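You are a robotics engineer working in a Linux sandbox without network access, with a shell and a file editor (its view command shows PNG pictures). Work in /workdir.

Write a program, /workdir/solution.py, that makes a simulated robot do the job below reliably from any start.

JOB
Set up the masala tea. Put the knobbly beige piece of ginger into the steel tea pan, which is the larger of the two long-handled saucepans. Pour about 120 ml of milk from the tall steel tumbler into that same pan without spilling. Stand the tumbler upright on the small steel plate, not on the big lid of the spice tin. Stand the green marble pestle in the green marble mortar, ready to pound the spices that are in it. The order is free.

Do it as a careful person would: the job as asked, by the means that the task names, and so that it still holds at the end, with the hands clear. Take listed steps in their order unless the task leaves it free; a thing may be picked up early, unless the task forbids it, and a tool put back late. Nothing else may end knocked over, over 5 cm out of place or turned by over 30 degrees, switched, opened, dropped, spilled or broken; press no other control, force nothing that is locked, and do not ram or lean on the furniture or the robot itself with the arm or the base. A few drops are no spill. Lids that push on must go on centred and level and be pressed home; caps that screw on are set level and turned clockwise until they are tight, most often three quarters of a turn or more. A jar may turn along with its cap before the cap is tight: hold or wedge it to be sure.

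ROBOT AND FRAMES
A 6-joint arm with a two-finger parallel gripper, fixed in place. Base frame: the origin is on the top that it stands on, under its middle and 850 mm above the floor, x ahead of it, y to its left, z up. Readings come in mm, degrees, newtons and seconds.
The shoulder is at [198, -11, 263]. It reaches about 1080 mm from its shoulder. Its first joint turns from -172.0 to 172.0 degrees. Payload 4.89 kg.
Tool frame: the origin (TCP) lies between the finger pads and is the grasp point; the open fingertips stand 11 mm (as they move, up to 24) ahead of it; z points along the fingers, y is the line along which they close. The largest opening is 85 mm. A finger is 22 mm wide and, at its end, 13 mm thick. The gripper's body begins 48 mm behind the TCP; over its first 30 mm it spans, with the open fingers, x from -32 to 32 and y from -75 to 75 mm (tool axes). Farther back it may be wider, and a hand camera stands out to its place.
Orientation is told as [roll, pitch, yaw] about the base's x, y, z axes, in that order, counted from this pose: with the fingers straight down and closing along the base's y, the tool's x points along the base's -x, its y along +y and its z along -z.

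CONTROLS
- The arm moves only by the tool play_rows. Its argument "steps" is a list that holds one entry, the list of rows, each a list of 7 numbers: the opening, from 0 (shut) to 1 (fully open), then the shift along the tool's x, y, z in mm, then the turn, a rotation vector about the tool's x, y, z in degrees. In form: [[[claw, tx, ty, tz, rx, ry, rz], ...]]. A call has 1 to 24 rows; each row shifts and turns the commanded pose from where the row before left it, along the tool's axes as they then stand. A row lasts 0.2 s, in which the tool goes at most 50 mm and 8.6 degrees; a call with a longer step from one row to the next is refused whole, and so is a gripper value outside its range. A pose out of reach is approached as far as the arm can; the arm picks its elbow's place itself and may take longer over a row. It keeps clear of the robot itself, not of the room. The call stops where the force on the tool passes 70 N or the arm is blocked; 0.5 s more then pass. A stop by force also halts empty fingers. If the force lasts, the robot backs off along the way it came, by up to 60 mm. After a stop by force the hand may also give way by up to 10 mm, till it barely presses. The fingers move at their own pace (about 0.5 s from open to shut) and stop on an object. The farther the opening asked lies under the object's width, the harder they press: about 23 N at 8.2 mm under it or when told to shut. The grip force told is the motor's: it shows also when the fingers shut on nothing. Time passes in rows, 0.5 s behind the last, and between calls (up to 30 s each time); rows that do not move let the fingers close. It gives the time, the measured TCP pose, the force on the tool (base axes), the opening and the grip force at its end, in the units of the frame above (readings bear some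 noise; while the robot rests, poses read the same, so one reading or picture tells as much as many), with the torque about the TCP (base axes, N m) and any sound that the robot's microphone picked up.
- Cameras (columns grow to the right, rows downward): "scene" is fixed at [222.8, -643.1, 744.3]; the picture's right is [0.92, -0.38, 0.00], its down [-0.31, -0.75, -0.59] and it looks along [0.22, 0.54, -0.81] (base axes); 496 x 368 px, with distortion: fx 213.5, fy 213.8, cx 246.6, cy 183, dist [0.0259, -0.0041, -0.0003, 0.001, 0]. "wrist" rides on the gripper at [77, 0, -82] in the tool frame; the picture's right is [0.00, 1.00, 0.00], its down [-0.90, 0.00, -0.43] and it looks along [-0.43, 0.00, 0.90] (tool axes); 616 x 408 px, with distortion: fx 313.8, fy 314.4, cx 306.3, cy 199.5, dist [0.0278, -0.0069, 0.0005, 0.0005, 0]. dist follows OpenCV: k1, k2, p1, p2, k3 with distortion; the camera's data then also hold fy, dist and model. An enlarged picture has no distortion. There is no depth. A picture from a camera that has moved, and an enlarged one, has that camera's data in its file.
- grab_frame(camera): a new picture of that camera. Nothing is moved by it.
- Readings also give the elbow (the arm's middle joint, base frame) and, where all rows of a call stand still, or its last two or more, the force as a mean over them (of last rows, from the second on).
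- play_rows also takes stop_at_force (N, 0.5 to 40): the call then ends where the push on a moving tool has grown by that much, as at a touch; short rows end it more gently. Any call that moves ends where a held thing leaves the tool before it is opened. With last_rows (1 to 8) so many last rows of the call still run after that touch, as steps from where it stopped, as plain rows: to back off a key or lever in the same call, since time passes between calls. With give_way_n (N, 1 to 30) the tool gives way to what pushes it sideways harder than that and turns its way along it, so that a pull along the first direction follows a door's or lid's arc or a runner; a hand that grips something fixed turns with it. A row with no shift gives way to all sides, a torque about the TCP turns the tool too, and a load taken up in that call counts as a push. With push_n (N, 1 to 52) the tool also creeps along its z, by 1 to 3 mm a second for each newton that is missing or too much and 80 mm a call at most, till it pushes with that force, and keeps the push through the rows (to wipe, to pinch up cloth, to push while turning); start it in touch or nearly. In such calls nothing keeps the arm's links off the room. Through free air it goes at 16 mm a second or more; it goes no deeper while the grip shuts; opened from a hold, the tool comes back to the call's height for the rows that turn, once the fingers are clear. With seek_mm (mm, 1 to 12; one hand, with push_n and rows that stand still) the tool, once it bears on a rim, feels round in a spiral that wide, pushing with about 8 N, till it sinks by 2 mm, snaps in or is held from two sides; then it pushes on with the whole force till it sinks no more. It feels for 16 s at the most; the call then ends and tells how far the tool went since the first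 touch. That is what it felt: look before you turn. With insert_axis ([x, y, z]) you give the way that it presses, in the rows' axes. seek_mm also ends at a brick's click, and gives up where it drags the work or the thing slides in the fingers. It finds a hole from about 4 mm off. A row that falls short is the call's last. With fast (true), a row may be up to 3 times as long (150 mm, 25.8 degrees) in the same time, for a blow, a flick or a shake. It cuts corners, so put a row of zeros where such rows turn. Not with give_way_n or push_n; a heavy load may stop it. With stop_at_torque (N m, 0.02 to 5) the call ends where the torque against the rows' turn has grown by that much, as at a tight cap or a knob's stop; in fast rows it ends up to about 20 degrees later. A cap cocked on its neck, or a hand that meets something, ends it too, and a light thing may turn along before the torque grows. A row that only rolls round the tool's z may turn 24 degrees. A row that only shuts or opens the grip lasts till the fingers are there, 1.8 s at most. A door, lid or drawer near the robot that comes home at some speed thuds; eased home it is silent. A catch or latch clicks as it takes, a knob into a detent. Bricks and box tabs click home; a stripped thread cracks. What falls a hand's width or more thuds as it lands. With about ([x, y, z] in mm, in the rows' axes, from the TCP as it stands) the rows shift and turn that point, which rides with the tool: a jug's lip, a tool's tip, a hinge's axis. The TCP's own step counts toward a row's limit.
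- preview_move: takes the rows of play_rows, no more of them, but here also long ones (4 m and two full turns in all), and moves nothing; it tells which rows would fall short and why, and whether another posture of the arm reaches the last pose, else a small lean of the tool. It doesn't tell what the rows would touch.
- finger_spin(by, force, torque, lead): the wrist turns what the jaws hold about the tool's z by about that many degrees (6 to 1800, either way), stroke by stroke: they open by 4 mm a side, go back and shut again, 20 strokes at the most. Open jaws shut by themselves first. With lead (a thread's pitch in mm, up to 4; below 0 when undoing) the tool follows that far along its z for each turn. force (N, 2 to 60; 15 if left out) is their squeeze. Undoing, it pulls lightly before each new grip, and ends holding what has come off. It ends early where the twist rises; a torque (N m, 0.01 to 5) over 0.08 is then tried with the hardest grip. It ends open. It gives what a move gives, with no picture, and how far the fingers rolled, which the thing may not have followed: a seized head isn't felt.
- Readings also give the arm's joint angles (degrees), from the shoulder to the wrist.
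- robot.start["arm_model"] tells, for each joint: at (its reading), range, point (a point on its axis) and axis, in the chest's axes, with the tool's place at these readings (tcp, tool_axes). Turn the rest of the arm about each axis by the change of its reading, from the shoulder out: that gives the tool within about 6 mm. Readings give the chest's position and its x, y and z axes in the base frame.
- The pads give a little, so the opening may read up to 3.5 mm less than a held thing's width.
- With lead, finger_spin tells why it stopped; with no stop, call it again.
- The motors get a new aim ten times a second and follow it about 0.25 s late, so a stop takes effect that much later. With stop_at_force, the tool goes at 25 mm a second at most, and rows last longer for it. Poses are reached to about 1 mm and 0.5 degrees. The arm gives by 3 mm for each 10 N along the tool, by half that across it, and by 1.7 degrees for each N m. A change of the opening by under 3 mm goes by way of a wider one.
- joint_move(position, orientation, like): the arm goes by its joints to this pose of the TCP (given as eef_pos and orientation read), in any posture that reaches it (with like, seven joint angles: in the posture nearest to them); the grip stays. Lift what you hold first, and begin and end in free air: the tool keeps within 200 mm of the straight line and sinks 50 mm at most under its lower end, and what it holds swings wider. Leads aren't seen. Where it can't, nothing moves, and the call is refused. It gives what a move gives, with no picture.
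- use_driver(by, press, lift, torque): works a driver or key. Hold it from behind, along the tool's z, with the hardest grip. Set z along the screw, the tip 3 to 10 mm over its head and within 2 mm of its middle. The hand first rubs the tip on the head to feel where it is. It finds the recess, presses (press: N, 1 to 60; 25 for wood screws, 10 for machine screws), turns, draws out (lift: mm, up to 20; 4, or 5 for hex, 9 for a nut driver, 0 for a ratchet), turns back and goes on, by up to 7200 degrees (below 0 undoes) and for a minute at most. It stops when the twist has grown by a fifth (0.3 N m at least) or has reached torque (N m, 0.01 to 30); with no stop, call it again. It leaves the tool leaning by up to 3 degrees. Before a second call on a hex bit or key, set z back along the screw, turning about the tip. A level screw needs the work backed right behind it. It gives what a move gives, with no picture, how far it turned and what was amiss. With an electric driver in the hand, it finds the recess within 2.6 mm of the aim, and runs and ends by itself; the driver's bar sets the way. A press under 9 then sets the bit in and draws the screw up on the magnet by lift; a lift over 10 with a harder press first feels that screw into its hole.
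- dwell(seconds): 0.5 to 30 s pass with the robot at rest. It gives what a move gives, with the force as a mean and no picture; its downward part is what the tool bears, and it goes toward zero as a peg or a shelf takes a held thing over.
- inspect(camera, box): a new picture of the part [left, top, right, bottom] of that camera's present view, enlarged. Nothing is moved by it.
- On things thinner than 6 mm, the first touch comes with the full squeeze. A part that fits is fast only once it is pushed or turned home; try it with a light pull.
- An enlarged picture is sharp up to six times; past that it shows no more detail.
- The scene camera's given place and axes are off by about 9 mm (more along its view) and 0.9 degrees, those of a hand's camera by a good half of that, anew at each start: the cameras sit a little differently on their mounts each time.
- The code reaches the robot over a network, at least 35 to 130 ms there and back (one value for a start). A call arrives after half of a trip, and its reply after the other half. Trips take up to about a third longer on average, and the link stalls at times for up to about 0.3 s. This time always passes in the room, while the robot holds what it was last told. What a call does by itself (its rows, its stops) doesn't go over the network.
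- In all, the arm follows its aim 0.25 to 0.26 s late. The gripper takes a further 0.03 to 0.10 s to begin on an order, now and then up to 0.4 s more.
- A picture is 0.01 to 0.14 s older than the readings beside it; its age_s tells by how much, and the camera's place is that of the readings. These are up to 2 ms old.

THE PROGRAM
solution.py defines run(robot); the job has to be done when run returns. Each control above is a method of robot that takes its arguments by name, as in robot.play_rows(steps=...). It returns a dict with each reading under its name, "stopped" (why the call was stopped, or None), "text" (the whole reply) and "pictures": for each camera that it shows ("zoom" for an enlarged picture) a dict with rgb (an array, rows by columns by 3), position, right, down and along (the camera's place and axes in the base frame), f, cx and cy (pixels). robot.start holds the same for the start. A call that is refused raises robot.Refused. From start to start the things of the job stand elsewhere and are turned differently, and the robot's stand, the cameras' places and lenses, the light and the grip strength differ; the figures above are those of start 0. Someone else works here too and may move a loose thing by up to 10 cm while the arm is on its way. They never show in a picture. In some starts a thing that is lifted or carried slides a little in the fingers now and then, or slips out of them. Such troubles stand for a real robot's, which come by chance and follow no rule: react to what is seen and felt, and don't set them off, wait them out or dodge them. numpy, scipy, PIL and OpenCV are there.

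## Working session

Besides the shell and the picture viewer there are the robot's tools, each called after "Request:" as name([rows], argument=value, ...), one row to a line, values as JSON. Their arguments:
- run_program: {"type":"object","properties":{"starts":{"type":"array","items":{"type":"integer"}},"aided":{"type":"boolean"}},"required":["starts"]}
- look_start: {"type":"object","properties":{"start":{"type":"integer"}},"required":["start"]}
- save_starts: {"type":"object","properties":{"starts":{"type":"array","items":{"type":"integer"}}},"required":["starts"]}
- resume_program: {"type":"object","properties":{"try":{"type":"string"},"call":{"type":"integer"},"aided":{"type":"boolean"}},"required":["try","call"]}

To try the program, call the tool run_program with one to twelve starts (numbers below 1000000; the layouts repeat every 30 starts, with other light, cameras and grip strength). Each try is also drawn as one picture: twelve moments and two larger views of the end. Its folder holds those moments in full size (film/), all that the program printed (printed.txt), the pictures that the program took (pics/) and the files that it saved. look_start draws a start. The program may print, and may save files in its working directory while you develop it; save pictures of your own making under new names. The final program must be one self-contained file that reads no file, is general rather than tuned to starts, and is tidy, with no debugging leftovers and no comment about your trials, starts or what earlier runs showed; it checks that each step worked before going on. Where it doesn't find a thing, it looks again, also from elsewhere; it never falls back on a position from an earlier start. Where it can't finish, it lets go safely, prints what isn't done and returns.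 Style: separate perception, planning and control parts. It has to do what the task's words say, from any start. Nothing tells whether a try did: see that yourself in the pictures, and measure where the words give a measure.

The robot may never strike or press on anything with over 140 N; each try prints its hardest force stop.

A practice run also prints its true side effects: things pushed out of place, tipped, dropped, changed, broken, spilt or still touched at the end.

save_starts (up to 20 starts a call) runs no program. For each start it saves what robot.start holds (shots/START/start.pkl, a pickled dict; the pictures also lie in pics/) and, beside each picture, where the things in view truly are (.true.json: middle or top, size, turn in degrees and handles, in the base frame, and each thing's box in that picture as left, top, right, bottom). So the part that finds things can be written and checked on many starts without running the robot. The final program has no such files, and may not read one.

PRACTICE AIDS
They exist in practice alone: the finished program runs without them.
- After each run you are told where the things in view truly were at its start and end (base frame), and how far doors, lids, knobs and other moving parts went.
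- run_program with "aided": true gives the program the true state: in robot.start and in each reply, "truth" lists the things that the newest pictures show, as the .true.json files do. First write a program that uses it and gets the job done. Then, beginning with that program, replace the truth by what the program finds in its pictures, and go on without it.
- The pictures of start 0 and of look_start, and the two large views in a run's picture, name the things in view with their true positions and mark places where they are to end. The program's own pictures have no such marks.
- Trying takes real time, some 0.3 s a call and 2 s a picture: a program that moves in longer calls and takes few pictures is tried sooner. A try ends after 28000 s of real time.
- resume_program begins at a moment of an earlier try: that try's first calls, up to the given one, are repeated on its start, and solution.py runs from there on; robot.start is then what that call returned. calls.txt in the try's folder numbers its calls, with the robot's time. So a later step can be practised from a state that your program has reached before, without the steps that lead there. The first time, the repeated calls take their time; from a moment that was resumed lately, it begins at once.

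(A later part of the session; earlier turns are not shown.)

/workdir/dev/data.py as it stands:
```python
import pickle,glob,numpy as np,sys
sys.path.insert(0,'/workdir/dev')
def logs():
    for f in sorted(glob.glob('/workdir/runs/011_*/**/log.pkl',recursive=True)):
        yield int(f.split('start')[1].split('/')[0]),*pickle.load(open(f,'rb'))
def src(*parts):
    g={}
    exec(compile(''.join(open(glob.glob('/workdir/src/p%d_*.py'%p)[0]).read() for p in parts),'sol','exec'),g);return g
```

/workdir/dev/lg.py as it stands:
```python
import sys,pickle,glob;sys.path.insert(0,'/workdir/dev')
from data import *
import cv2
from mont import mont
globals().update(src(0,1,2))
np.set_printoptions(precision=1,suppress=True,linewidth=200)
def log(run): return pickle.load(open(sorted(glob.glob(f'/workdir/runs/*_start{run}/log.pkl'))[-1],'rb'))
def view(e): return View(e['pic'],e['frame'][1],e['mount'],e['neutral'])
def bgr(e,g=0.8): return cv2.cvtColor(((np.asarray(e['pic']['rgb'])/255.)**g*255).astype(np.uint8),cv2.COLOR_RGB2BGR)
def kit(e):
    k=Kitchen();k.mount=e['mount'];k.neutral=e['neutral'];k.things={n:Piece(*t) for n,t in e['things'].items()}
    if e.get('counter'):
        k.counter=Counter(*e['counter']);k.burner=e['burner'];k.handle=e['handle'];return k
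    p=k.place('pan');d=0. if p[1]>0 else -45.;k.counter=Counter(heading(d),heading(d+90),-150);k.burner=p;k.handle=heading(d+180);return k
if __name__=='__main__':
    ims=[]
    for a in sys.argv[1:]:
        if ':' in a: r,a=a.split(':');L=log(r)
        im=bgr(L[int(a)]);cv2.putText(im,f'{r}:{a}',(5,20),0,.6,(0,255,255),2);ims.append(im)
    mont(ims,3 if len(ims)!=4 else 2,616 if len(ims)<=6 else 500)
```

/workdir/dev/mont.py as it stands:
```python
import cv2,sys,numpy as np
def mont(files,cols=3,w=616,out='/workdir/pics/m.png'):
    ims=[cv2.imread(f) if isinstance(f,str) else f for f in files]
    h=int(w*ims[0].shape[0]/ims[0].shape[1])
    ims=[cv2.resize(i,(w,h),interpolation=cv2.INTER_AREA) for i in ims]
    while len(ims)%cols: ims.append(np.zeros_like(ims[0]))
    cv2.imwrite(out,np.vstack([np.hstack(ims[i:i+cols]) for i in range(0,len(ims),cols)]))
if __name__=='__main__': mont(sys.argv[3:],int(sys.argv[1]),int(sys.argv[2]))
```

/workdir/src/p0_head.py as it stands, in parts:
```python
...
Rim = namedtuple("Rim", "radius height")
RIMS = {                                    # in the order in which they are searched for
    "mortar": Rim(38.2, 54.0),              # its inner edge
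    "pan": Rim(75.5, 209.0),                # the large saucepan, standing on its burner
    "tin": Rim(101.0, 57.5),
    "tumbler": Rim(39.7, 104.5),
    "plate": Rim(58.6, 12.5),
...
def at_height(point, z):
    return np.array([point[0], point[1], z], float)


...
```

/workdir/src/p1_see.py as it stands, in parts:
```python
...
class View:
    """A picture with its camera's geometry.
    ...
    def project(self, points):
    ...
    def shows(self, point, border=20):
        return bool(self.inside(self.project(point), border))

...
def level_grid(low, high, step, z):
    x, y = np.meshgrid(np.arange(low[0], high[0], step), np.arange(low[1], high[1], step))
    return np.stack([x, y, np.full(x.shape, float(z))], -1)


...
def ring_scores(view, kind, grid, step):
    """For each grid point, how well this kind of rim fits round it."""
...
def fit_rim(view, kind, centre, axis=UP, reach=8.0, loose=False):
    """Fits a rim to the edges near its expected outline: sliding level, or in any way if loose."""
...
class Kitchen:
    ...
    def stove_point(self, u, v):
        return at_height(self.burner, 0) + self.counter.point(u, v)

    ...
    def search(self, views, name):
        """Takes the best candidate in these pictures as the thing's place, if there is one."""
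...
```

```bash
cd /workdir; for s in 66 67 68 70 71 72; do echo == $s; python3 - $s <<'E'
import sys,re
td=[]
for l in open(f'runs/013_start{sys.argv[1]}/dbg.txt'):
    l=l.rstrip()
    if not l.startswith('[') or re.search(r'confirm .* True|miss \[[0-9]\.. |held_tumb|_in_pan True|on_plate True|stand_tumbler True',l): continue
    if 'touch_down' in l: td.append(l.split()[2][:4]);continue
    if td: print('  td',' '.join(td));td=[]
    if 'survey' in l: l=re.sub(r'dir.*?(pestle|ginger|$)',r'\1',l,1)
    if 'in_mortar' in l and float(l.split()[-2])>0.45: continue
    print(l[:130])
E
done
```

```text
== 66
[20] find_pestle_in_mortar [ 666.2 -104.9   70.3] az166 el78 0.36 pic5
[20] survey pestle [760.8  34.6] -44; ginger [662.7  60. ]
[37] take ginger [ 662.4   59.4   25.6 -158.9    0. ] w20.6 hold foot[ 0.5 -0.5 18. ] up90.0
[69] survey pestle [761.3  34.2] -43
[82] take tumbler [350.  -58.3  70.  102.   80. ] w70.6 hold foot[-67.8   0.1  17.4] up80.1
[85] take_tumbler milk 201
[106] pour_once asked 120 lag 2.0 tilt 68.7 got 82 total 82
[125] pour_once asked 38 lag 6.9 tilt 73.6 got 62 total 144
  td 4.84
[157] survey pestle [761.5  34. ] -43
[171] take pestle [786.1   9.9  27.2 136.4  42. ] w28.3 hold foot[55.6 -0.7 66.4] up-47.9
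[173] find_held_pestle hold foot[58.4 -0.7 60.8] up-58.8 0.08 pic37
[176] find_held_pestle hold foot[57.8 -0.7 55.3] up-72.7 0.11 pic38
[180] find_held_pestle hold foot[50.9 -0.6 57.4] up-54.4 0.67 pic39
  td 26.5 24.0 23.5 23.5 22.9 26.4 26.2 25.6 24.8 24.3 23.0 22.8 22.5 22.8 22.8 28.5 27.0 25.9 24.6 23.9
[248] bed_pestle True
[258] pestle_lean None
[258] TROUBLE in stand_pestle the pestle is not seen standing in the mortar [ 698.8 -230.9  137.3   95.5   70.7] 85.2 stopped in r
[274] find_pestle_in_mortar [ 684.2 -103.6   70.3] az-111 el72 0.27 pic45
[274] find_pestle_in_mortar [ 686.9 -109.6   63.6] az-90 el45 0.23 pic45
[274] survey pestle [ 686.2 -129. ] 0
[281] find_pestle_in_mortar [ 688.2 -115.6   61.2] az-89 el40 0.24 pic47
[281] pestle_lean 50.05
== 67
[20] survey pestle [ 562.9 -513.9] 88; ginger [ 461.5 -644.3]
[38] take ginger [ 462.9 -645.1   25.6  255.4    0. ] w20.4 hold foot[-0.7 -0.2 18.2] up-90.0
[68] survey pestle [ 563.  -514.4] 88; ginger [524.4  30.2]
[81] take tumbler [ 362.5 -348.7   70.    48.    80. ] w70.7 hold foot[-67.8   0.6  17.3] up80.0
[84] take_tumbler milk 196
[105] pour_once asked 120 lag 2.0 tilt 69.5 got 127 total 127
  td 4.62
[138] survey pestle [ 562.9 -514.5] 88; ginger [530.1  28.5]
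[141] confirm pestle False [ 562.9 -514.5   15.4] az88 el0 pic31
[155] take pestle [ 561.7 -557.8   28.4   89.6   28. ] w29.4 hold foot[77.2 -1.9 55.3] up-62.3
[157] find_held_pestle hold foot[54.7 -2.  84.4] up-37.9 0.12 pic34
[160] find_held_pestle hold foot[58.6 -2.  81.4] up-51.1 0.04 pic35
[163] find_held_pestle hold foot[40.3 -2.  97.7] up-35.7 0.15 pic36
  td 20.3 19.8 19.7 19.9 19.1 20.2 19.2 16.9 16.1 15.9
[197] bed_pestle True
[206] find_pestle_in_mortar [ 496.9 -492.9   68.6] az16 el89 0.11 pic38
[206] pestle_lean 0.50
== 68
[25] survey pestle [ 565.  -513.1] 88; ginger [ 474.7 -650.1]
[45] take ginger [ 475.3 -649.7   25.6  104.2    0. ] w20.3 hold foot[-0.2  0.3 18. ] up89.8
[76] survey pestle [ 565.9 -513.7] 87
[92] take tumbler [ 352.6 -366.1   70.    42.    80. ] w71.1 hold foot[-68.1   0.5  16.6] up80.0
[95] take_tumbler milk 202
[115] pour_once asked 120 lag 2.0 tilt 68.5 got 111 total 111
  td 3.80
[148] survey pestle [ 566.  -513.3] 87
[152] confirm pestle False [ 566.  -513.3   15.4] az87 el0 pic31
[167] take pestle [ 562.7 -557.3   28.4   89.5   28. ] w29.7 hold foot[77.1 -1.3 56.8] up-62.0
[169] find_held_pestle hold foot[54.7 -1.4 84.6] up-41.0 0.32 pic34
[169] TROUBLE in stand_pestle the pestle is not seen in the hand [ 561.1 -593.1   94.9   89.7   27.9] 29.7 stopped in row 15: the 
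[193] survey pestle [ 557.6 -595.7] -89
[209] take pestle [ 557.5 -619.8   28.4   90.6   21. ] w29.6 hold foot[64.4 -0.2 38.9] up-68.9
[211] find_held_pestle hold foot[63.2 -0.2 35. ] up-74.2 0.09 pic41
[215] find_held_pestle hold foot[53.1 -0.2 29.9] up-84.1 0.17 pic42
[215] TROUBLE in go there is no clear way [ 498.9 -560.9  257.5   91.     4.6] 29.6 stopped in row 3: the force on the tool change
[240] survey pestle [ 560.7 -601.2] -88
[254] take pestle [ 560.8 -621.9   28.4   91.6   21. ] w29.4 hold foot[63.9  0.3 38.2] up-69.0
[256] find_held_pestle hold foot[63.9  0.3 33.9] up-75.1 0.08 pic49
[260] find_held_pestle hold foot[54.   0.2 28.8] up-85.2 0.11 pic50
[260] TROUBLE in go there is no clear way [ 502.9 -563.5  257.4   92.     4.7] 29.4 stopped in row 3: the force on the tool change
[285] survey pestle [ 558.  -597.3] -88; ginger [630.4  63.1]
[301] take pestle [ 558.2 -621.2   28.4   91.9   21. ] w29.5 hold foot[64.8  0.4 38.5] up-68.7
[303] find_held_pestle hold foot[65.4  0.4 30.5] up-77.5 0.06 pic57
[307] find_held_pestle hold foot[53.7  0.4 27.9] up-86.0 0.10 pic58
[307] TROUBLE in go there is no clear way [ 501.  -561.6  259.4   92.3    4.8] 29.5 stopped in row 3: the force on the tool change
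== 70
[20] survey pestle [762.9  34.3] -43; ginger [848.5 -43.8]
[36] take ginger [ 849.1  -45.1   25.6 -154.6    0. ] w20.6 hold foot[ 0.3 -0.1 19.2] up89.9
[66] survey pestle [761.8  34.8] -43; ginger [424.6 466.9]
[80] take tumbler [347.3 -73.1  70.  132.   80. ] w71.6 hold foot[-68.2  -0.6  17.2] up79.9
[83] take_tumbler milk 199
[104] pour_once asked 120 lag 2.0 tilt 69.0 got 111 total 111
  td 4.02
[135] survey pestle [761.8  34.7] -43; ginger [340.1 374.9]
[149] take pestle [786.8  10.1  27.2 136.5  42. ] w29.0 hold foot[55.6 -0.5 65.3] up-48.2
[151] find_held_pestle hold foot[59.  -0.5 58.3] up-62.3 0.09 pic33
[154] find_held_pestle hold foot[56.9 -0.5 47.9] up-78.4 0.11 pic34
[154] TROUBLE in go there is no clear way [690.5 -53.8 255.7 136.3   4.5] 29.0 stopped in row 17: the force on the tool changed by
[175] find_pestle_in_mortar [641.8  23.   69.9] az50 el66 0.34 pic38
[175] survey pestle [760.8  35.2] -43
[188] take pestle [786.4  11.5  27.2 136.5  42. ] w28.9 hold foot[56.1 -0.6 66.2] up-48.0
[190] find_held_pestle hold foot[59.5 -0.6 59.8] up-61.9 0.08 pic41
[193] find_held_pestle hold foot[57.8 -0.6 48.2] up-78.5 0.11 pic42
[193] TROUBLE in go there is no clear way [690.5 -53.9 255.2 136.7   4.4] 28.9 stopped in row 21: the force on the tool changed by
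[214] survey pestle [762.   36.4] -43
[228] take pestle [792.8   6.6  27.2 136.8  42. ] w29.7 hold foot[62.8  0.1 71.8] up-47.6
[230] find_held_pestle hold foot[31.3  0.1 95.6] up-23.8 0.16 pic49
[233] find_held_pestle hold foot[ 19.7   0.1 104.8] up-20.1 0.11 pic50
[237] find_held_pestle hold foot[31.1  0.1 99.4] up-34.6 0.25 pic51
  td 16.0 15.5 14.3 13.5 13.0
[254] bed_pestle True
[263] pestle_lean None
[263] TROUBLE in stand_pestle the pestle is not seen standing in the mortar [ 664.  -137.2  139.   100.3   70.6] 85.1 stopped in r
[280] survey pestle [687.  -14.1] 0
[287] find_pestle_in_mortar [655.3 -11.   62.6] az-11 el43 0.29 pic59
[287] pestle_lean None
[296] find_pestle_in_mortar [658.5  -8.4  58.3] az-14 el35 0.25 pic61
[296] confirm pestle False [686.7 -14.   50.5] az0 el90 pic61
[296] find_pestle_in_mortar [658.5  -8.4  58.3] az-14 el35 0.25 pic61
[299] confirm pestle False [658.5  -8.4  58.3] az-14 el35 pic62
[302] find_pestle_in_mortar [650.2  -9.3  70.2] az-156 el79 0.33 pic63
[302] confirm pestle False [685.2 -13.1  50.5] az0 el90 pic63
[302] find_pestle_in_mortar [650.2  -9.3  70.2] az-156 el79 0.33 pic63
[305] find_pestle_in_mortar [662.5  -6.9  68.9] az11 el61 0.32 pic64
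[305] confirm pestle False [685.2 -13.1  50.5] az0 el90 pic64
[305] find_pestle_in_mortar [650.2  -9.3  70.2] az-156 el79 0.33 pic64
[305] find_pestle_in_mortar [662.5  -6.9  68.9] az11 el61 0.32 pic64
[308] confirm pestle False [685.2 -13.1  50.5] az0 el90 pic65
[308] find_pestle_in_mortar [662.5  -6.9  68.9] az11 el61 0.32 pic65
[311] confirm pestle False [685.2 -13.1  50.5] az0 el90 pic66
[311] TROUBLE in locate the pestle is not seen [653.2 -31.6 182.4 210.3  -4.5] 39.0 stopped in row 2: the force on the tool change
== 71
[20] survey pestle [ 428.3 -571.7] -68; ginger [ 359.6 -490.8]
[37] take ginger [ 358.9 -491.8   25.6  193.8    0. ] w26.7 hold foot[-0.2  0.1 18.5] up81.0
[71] survey pestle [ 428.  -571.5] -68
[77] miss [130.5  52. ] [ 224.8 -385.3  203.2    5.2   37.6]
[77] TROUBLE in go the arm was stopped on its way [ 224.8 -385.3  203.2    5.2   37.6] 85.1 None
[80] miss [70.   0.2] [ 224.8 -385.3  203.2    5.2   37.6]
[95] survey pestle [ 428. -571.] -68
[108] take tumbler [ 265.9 -372.    70.    36.    80. ] w72.7 hold foot[-67.8   0.4  17.2] up79.9
[111] take_tumbler milk 201
[132] pour_once asked 120 lag 2.0 tilt 68.7 got 113 total 113
  td 4.29
[168] survey pestle [ 428.5 -571.4] -68
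[182] take pestle [ 436.2 -595.6   27.2  111.1   42. ] w29.6 hold foot[48.5  0.7 60.5] up-47.7
[184] find_held_pestle hold foot[51.6  0.7 51.4] up-63.1 0.09 pic38
[188] find_held_pestle hold foot[48.4  0.7 51.7] up-64.9 0.16 pic39
[193] find_held_pestle hold foot[49.1  0.7 69. ] up-60.2 0.56 pic40
  td 27.6 26.7 26.1 25.3 25.4 27.7 26.4 26.6 25.7 24.8 23.1 23.5 23.5 23.5 23.6
[248] bed_pestle False
[251] find_held_pestle hold foot[46.   0.7 53.3] up-63.9 0.19 pic41
[254] find_held_pestle hold foot[50.5  0.7 52.8] up-62.7 0.46 pic42
  td 26.1 25.2 25.0 25.1 25.1 29.0 27.3 26.7 25.8 25.2 29.2 27.9 27.4 26.2 26.3 29.3 28.5 27.6 27.1 25.2
[322] bed_pestle True
[334] pestle_lean None
[334] TROUBLE in stand_pestle the pestle is not seen standing in the mortar [ 351.6 -542.5  137.5   39.8   70.1] 85.1 stopped in r
[351] find_pestle_in_mortar [ 448.3 -475.    61.3] az-126 el40 0.25 pic48
[351] survey pestle [ 434.4 -491.7] 0
[358] find_pestle_in_mortar [ 447.5 -475.1   60.6] az-129 el39 0.24 pic50
[358] pestle_lean 51.15
== 72
[20] survey pestle [ 740.9 -125.8] 21; ginger [1054.6  -34.9]
[36] TROUBLE in check_grip the ginger is not in the hand [1045.   -40.4   27.5  207.6  -35.9] 0.0 None
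[52] survey pestle [ 741.  -126.1] 21; ginger [1068.5  -32.2]
[68] take ginger [1060.2  -35.    27.4  379.8   36. ] w12.6 hold foot[-5.7 -0.2 21.7] up-54.0
[99] survey pestle [ 741.  -125.8] 22; ginger [366.3 398.9]
[114] take tumbler [355.   30.4  70.  102.   80. ] w72.8 hold foot[-67.8  -0.4  16.1] up80.2
[117] take_tumbler milk 210
[137] pour_once asked 120 lag 2.0 tilt 67.3 got 113 total 113
  td 3.32
[169] survey pestle [ 741.4 -125.4] 21; ginger [363.8 398.4]
[183] take pestle [ 764.7 -117.6   27.2 -158.4   42. ] w28.9 hold foot[48.8 -0.4 60.5] up-48.0
[185] find_held_pestle hold foot[47.  -0.4 62.7] up-47.6 0.10 pic40
[188] find_held_pestle hold foot[50.5 -0.4 59.1] up-49.7 0.09 pic41
[191] find_held_pestle hold foot[50.8 -0.4 53.4] up-61.5 0.21 pic42
  td 22.8 22.8 22.9 22.8 22.6 22.0 21.8 20.9 21.5 21.5 22.5 22.0 21.0 20.0 20.7 23.2 22.6 22.2 21.1 21.6
[259] bed_pestle True
[269] pestle_lean None
[269] TROUBLE in stand_pestle the pestle is not seen standing in the mortar [ 714.5 -123.5  137.2  104.3   70.3] 84.9 stopped in r
[289] find_pestle_in_mortar [677.1   5.1  70.3] az-17 el70 0.43 pic48
[289] find_pestle_in_mortar [704.9  11.   69.3] az15 el63 0.41 pic48
[289] survey ginger [358.8 396. ]
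[289] TROUBLE in locate the pestle is not seen [838.2 -68.9 429.6  69.6  40.4] 84.9 stopped in row 3: the force on the tool change
[307] find_pestle_in_mortar [675.3   5.7  70.4] az-28 el76 0.33 pic52
[307] find_pestle_in_mortar [665.7   9.   62. ] az179 el42 0.28 pic52
[307] survey pestle [635.2   5.4] 0
[314] pestle_lean None
[317] find_pestle_in_mortar [671.2   7.2  70.2] az-1 el69 0.35 pic55
[317] confirm pestle False [635.2   5.4  50.5] az0 el90 pic55
[317] find_pestle_in_mortar [671.2   7.2  70.2] az-1 el69 0.35 pic55
[320] find_pestle_in_mortar [692.5  15.3  70.4] az140 el77 0.29 pic56
[320] confirm pestle False [635.2   5.4  50.5] az0 el90 pic56
[320] find_pestle_in_mortar [671.2   7.2  70.2] az-1 el69 0.35 pic56
[320] find_pestle_in_mortar [692.5  15.3  70.4] az140 el77 0.29 pic56
[323] confirm pestle False [640.3   7.6  50.5] az0 el90 pic57
[323] find_pestle_in_mortar [692.5  15.3  70.4] az140 el77 0.29 pic57
[327] find_pestle_in_mortar [665.8   7.9  59.3] az-178 el37 0.27 pic58
[327] confirm pestle False [640.3   7.6  50.5] az0 el90 pic58
[327] find_pestle_in_mortar [665.8   7.9  59.3] az-178 el37 0.27 pic58
[330] find_pestle_in_mortar [657.2  11.1  70.4] az104 el74 0.29 pic59
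[330] confirm pestle False [640.3   7.6  50.5] az0 el90 pic59
[330] find_pestle_in_mortar [665.8   7.9  59.3] az-178 el37 0.27 pic59
[330] find_pestle_in_mortar [657.2  11.1  70.4] az104 el74 0.29 pic59
[330] TROUBLE in locate the pestle is not seen [608.6  25.7 183.4 147.8  -4.7] 84.9 stopped in row 3: the force on the tool change
[349] survey pestle [639.6   0.8] 0; ginger [364.  398.2]
[356] pestle_lean None
[359] find_pestle_in_mortar [671.1   6.2  69.9] az-2 el67 0.40 pic66
[359] confirm pestle False [639.6   0.8  50.5] az0 el90 pic66
[359] find_pestle_in_mortar [671.1   6.2  69.9] az-2 el67 0.40 pic66
[362] find_pestle_in_mortar [667.1   9.6  62.7] az178 el43 0.17 pic67
[362] confirm pestle False [639.6   0.8  50.5] az0 el90 pic67
[362] find_pestle_in_mortar [671.1   6.2  69.9] az-2 el67 0.40 pic67
[362] find_pestle_in_mortar [667.1   9.6  62.7] az178 el43 0.17 pic67
[365] confirm pestle False [640.2  11.1  50.5] az0 el90 pic68
[365] find_pestle_in_mortar [667.1   9.6  62.7] az178 el43 0.17 pic68
[368] confirm pestle False [640.2  11.1  50.5] az0 el90 pic69
[371] find_pestle_in_mortar [665.4   6.3  58.3] az-176 el35 0.40 pic70
[371] confirm pestle False [640.6  -2.6  50.5] az0 el90 pic70
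[371] find_pestle_in_mortar [665.4   6.3  58.3] az-176 el35 0.40 pic70
[371] TROUBLE in locate the pestle is not seen [623.5  29.3 182.1 117.2  -4.6] 84.9 stopped in row 3: the force on the tool change<stdin>:8: DeprecationWarning: 'count' is passed as positional argument
<stdin>:8: DeprecationWarning: 'count' is passed as positional argument
<stdin>:8: DeprecationWarning: 'count' is passed as positional argument
<stdin>:8: DeprecationWarning: 'count' is passed as positional argument
<stdin>:8: DeprecationWarning: 'count' is passed as positional argument
<stdin>:8: DeprecationWarning: 'count' is passed as positional argument
```

```bash
cd /workdir; cat > /tmp/t7.py <<'E'
import sys,re;sys.path.insert(0,'/workdir/dev')
from lg import *
for s in (61,63,64,67,69,70):
    L=log(s);k=kit(L[8]);V=[View(e['pic'],e['frame'][1],k.mount,k.neutral) for e in L[:6]]
    tin=at_height(k.stove_point(-520,180),57.5);lid=at_height(k.stove_point(-722,232),57.5)
    print(s,'tin',[f'{fit_rim(v,"tin",tin,reach=12.).support:.2f}' if v.shows(tin,8) else '-' for v in V],'lid',[f'{fit_rim(v,"tin",lid,reach=12.).support:.2f}' if v.shows(lid,8) else '-' for v in V])
    g=level_grid(tin[:2]-40,tin[:2]+40,2,57.5);g2=level_grid(tin[:2]-160,tin[:2]+160,2,57.5)
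    print('   ',[round(float(ring_scores(v,'tin',g2,2.)[70:90,70:90].max()),2) for v in V])
E
python3 /tmp/t7.py; python3 dev/lg.py 67:0 1 2 3 4 5 70:0 2 5
```

```text
61 tin ['0.00', '-', '0.00', '-', '-', '-'] lid ['0.91', '-', '0.89', '-', '-', '-']
    [0.5, 0.48, 0.58, 0.0, 0.0, 0.35]
63 tin ['0.00', '-', '0.00', '-', '-', '-'] lid ['-', '-', '0.86', '-', '-', '-']
    [0.57, 0.43, 0.6, 0.0, 0.0, 0.35]
64 tin ['0.00', '-', '0.00', '-', '-', '-'] lid ['-', '-', '0.86', '-', '-', '-']
    [0.63, 0.21, 0.61, 0.0, 0.0, 0.34]
67 tin ['0.00', '-', '0.00', '-', '-', '-'] lid ['0.73', '-', '0.86', '-', '-', '-']
    [0.58, 0.47, 0.6, 0.0, 0.0, 0.36]
69 tin ['0.00', '-', '0.00', '-', '-', '-'] lid ['-', '-', '-', '-', '-', '-']
    [0.59, 0.3, 0.59, 0.0, 0.0, 0.06]
70 tin ['0.00', '-', '0.00', '-', '-', '-'] lid ['0.61', '-', '0.86', '-', '-', '-']
    [0.53, 0.42, 0.61, 0.0, 0.0, 0.34]
```

View /workdir/pics/m.png

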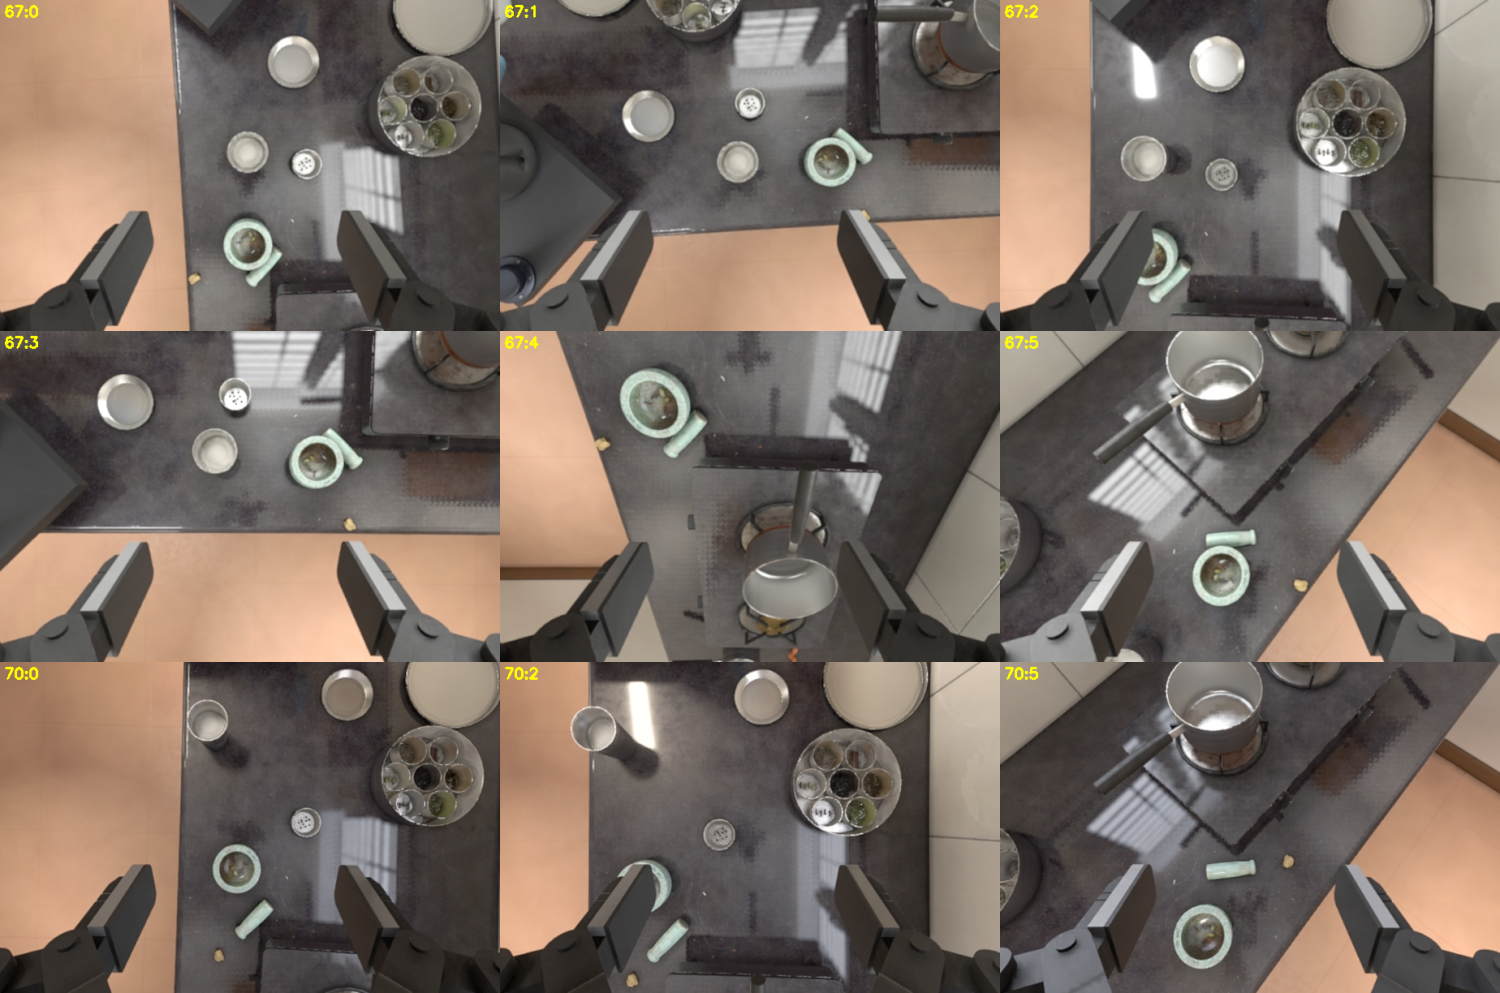

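```bash
cd /workdir; grep -h -o '{"name": "round spice tin[^}]*}' shots/*/pics/*.true.json | head -2;  grep -h -o '{"name": "[^"]*lid[^}]*}' shots/*/pics/*.true.json | head -2; cat > /tmp/t7.py <<'E'
import sys,re;sys.path.insert(0,'/workdir/dev')
from lg import *
for s in (61,64,67,70):
    L=log(s);k=kit(L[8]);V=[View(e['pic'],e['frame'][1],k.mount,k.neutral) for e in L[:6]]
    for nm,c,opts in(('tin',k.stove_point(-520,180),[(r,57.5) for r in (92,94,96,98)]),('lid',k.stove_point(-730,240),[(r,h) for r,h in ((104,35),(107,20),(109,14))])):
      for r,h in opts:
        RIMS['tin']=Rim(r,h)
        F=[fit_rim(v,"tin",at_height(c,h),reach=20.) for v in (V[0],V[2])]
        print(s,nm,r,h,[(f'{f.support:.2f}',f.centre[:2]) for f in F])
E
python3 /tmp/t7.py | sed 's/array//g'
```

```text
{"name": "round spice tin", "centre": [587.0, -21.0, 29.0], "size": [210.0, 210.0, 58.0], "yaw": -45.0, "tilt": 0, "foot_top_z": [0.0, 58.0], "box": [172, 162, 220, 199]}
{"name": "round spice tin", "centre": [587.0, -21.0, 29.0], "size": [210.0, 210.0, 58.0], "yaw": -45.0, "tilt": 0, "foot_top_z": [0.0, 58.0], "box": [195, 45, 338, 191]}
61 tin 92 57.5 [('0.00', ([586.9, -22.3])), ('0.00', ([587. , -22.4]))]
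61 tin 94 57.5 [('0.00', ([586.9, -22.3])), ('0.00', ([587. , -22.5]))]
61 tin 96 57.5 [('0.00', ([586.9, -22.3])), ('0.00', ([587. , -22.4]))]
61 tin 98 57.5 [('0.00', ([586.9, -22.3])), ('0.00', ([587.1, -22.5]))]
61 lid 104 35 [('0.91', ([473.7, 172.7])), ('0.89', ([477.8, 176.7]))]
61 lid 107 20 [('0.91', ([475.9, 186.3])), ('0.89', ([477.2, 187.8]))]
61 lid 109 14 [('0.91', ([476.7, 191.7])), ('0.89', ([477. , 192.2]))]
64 tin 92 57.5 [('0.00', ([429.8, 402. ])), ('0.00', ([429.9, 401.1]))]
64 tin 94 57.5 [('0.00', ([429.8, 402. ])), ('0.00', ([430. , 401.2]))]
64 tin 96 57.5 [('0.00', ([429.8, 402.1])), ('0.00', ([430. , 401.2]))]
64 tin 98 57.5 [('0.00', ([429.8, 402. ])), ('0.00', ([429.9, 401.2]))]
64 lid 104 35 [('0.36', ([212.8, 456.3])), ('0.86', ([211.6, 465.1]))]
64 lid 107 20 [('0.33', ([205.4, 469.3])), ('0.86', ([203.1, 472.6]))]
64 lid 109 14 [('0.00', ([219. , 457.4])), ('0.23', ([219.9, 470. ]))]
67 tin 92 57.5 [('0.00', ([585.4, -21.1])), ('0.00', ([585.8, -21.9]))]
67 tin 94 57.5 [('0.00', ([585.5, -21.1])), ('0.00', ([585.8, -21.9]))]
67 tin 96 57.5 [('0.00', ([585.3, -21.1])), ('0.00', ([585.8, -21.9]))]
67 tin 98 57.5 [('0.00', ([585.4, -21.1])), ('0.00', ([585.8, -21.9]))]
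67 lid 104 35 [('0.70', ([471.1, 173.3])), ('0.86', ([476.6, 177.3]))]
67 lid 107 20 [('0.70', ([473.7, 187.3])), ('0.86', ([475.9, 188.5]))]
67 lid 109 14 [('0.72', ([474.6, 193. ])), ('0.27', ([482.4, 175.6]))]
70 tin 92 57.5 [('0.00', ([429.7, 401.7])), ('0.00', ([429.8, 401.1]))]
70 tin 94 57.5 [('0.00', ([429.8, 401.7])), ('0.00', ([429.8, 401. ]))]
70 tin 96 57.5 [('0.00', ([429.8, 401.7])), ('0.00', ([429.8, 401. ]))]
70 tin 98 57.5 [('0.00', ([429.7, 401.7])), ('0.00', ([429.8, 401. ]))]
70 lid 104 35 [('0.61', ([211.5, 459.2])), ('0.86', ([211.4, 465.5]))]
70 lid 107 20 [('0.61', ([202.6, 470.8])), ('0.86', ([202.9, 472.9]))]
70 lid 109 14 [('0.61', ([199. , 475.6])), ('0.86', ([199.6, 475.8]))]
```

```bash
cd /workdir; grep "confirm ginger" runs/013_start{65,61,72}/dbg.txt | cut -c6-120; cat > /tmp/t8.py <<'E'
import sys,re;sys.path.insert(0,'/workdir/dev')
from lg import *
ims=[]
for s,I in ((65,(7,8,14,15,21,28)),(61,(8,15)),(72,(8,15)),(63,(8,)),(69,(8,))):
    L=log(s)
    for i in I:
        e=L[i];v=view(e);g=(L[i+1]['things'].get('ginger') or e['things']['ginger'])[0];p=v.project(g);x,y=p.astype(int)
        im=cv2.resize(cv2.getRectSubPix(bgr(e),(120,120),tuple(map(float,p))),(300,300),interpolation=cv2.INTER_CUBIC);cv2.putText(im,f'{s}:{i}',(5,20),0,.6,(0,255,255),2);ims.append(im)
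mont(ims,6,300)
E
python3 /tmp/t8.py
```

```text
013_start65/dbg.txt:[26] confirm ginger True [ 680.8 -768.7    7. ] az52 el0 pic7
013_start65/dbg.txt:[31] confirm ginger True [ 680.1 -766.9    7. ] az51 el0 pic8
013_start65/dbg.txt:[60] confirm ginger True [ 687.2 -769.5    7. ] az55 el0 pic14
013_start65/dbg.txt:[65] confirm ginger True [ 686.3 -767.8    7. ] az45 el0 pic15
013_start65/dbg.txt:[97] confirm ginger True [ 693.5 -775.1    7. ] az45 el0 pic21
013_start65/dbg.txt:[102] confirm ginger True [ 693.1 -772.2    7. ] az145 el0 pic22
013_start65/dbg.txt:[131] confirm ginger True [ 708.3 -782.1    7. ] az63 el0 pic28
013_start65/dbg.txt:[136] confirm ginger True [ 707.2 -779.9    7. ] az163 el0 pic29
013_start61/dbg.txt:[28] confirm ginger True [ 615.  -777.1    7. ] az123 el0 pic7
013_start61/dbg.txt:[34] confirm ginger True [ 614.3 -775.7    7. ] az125 el0 pic8
013_start61/dbg.txt:[65] confirm ginger True [ 624.4 -763.5    7. ] az72 el0 pic14
013_start61/dbg.txt:[71] confirm ginger True [ 629.  -764.1    7. ] az179 el0 pic15
013_start72/dbg.txt:[26] confirm ginger True [1055.8  -35.3    7. ] az118 el0 pic7
013_start72/dbg.txt:[31] confirm ginger True [1053.6  -36.     7. ] az-161 el0 pic8
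013_start72/dbg.txt:[58] confirm ginger True [1069.1  -32.     7. ] az170 el0 pic14
013_start72/dbg.txt:[62] confirm ginger True [1068.6  -32.     7. ] az171 el0 pic15
```

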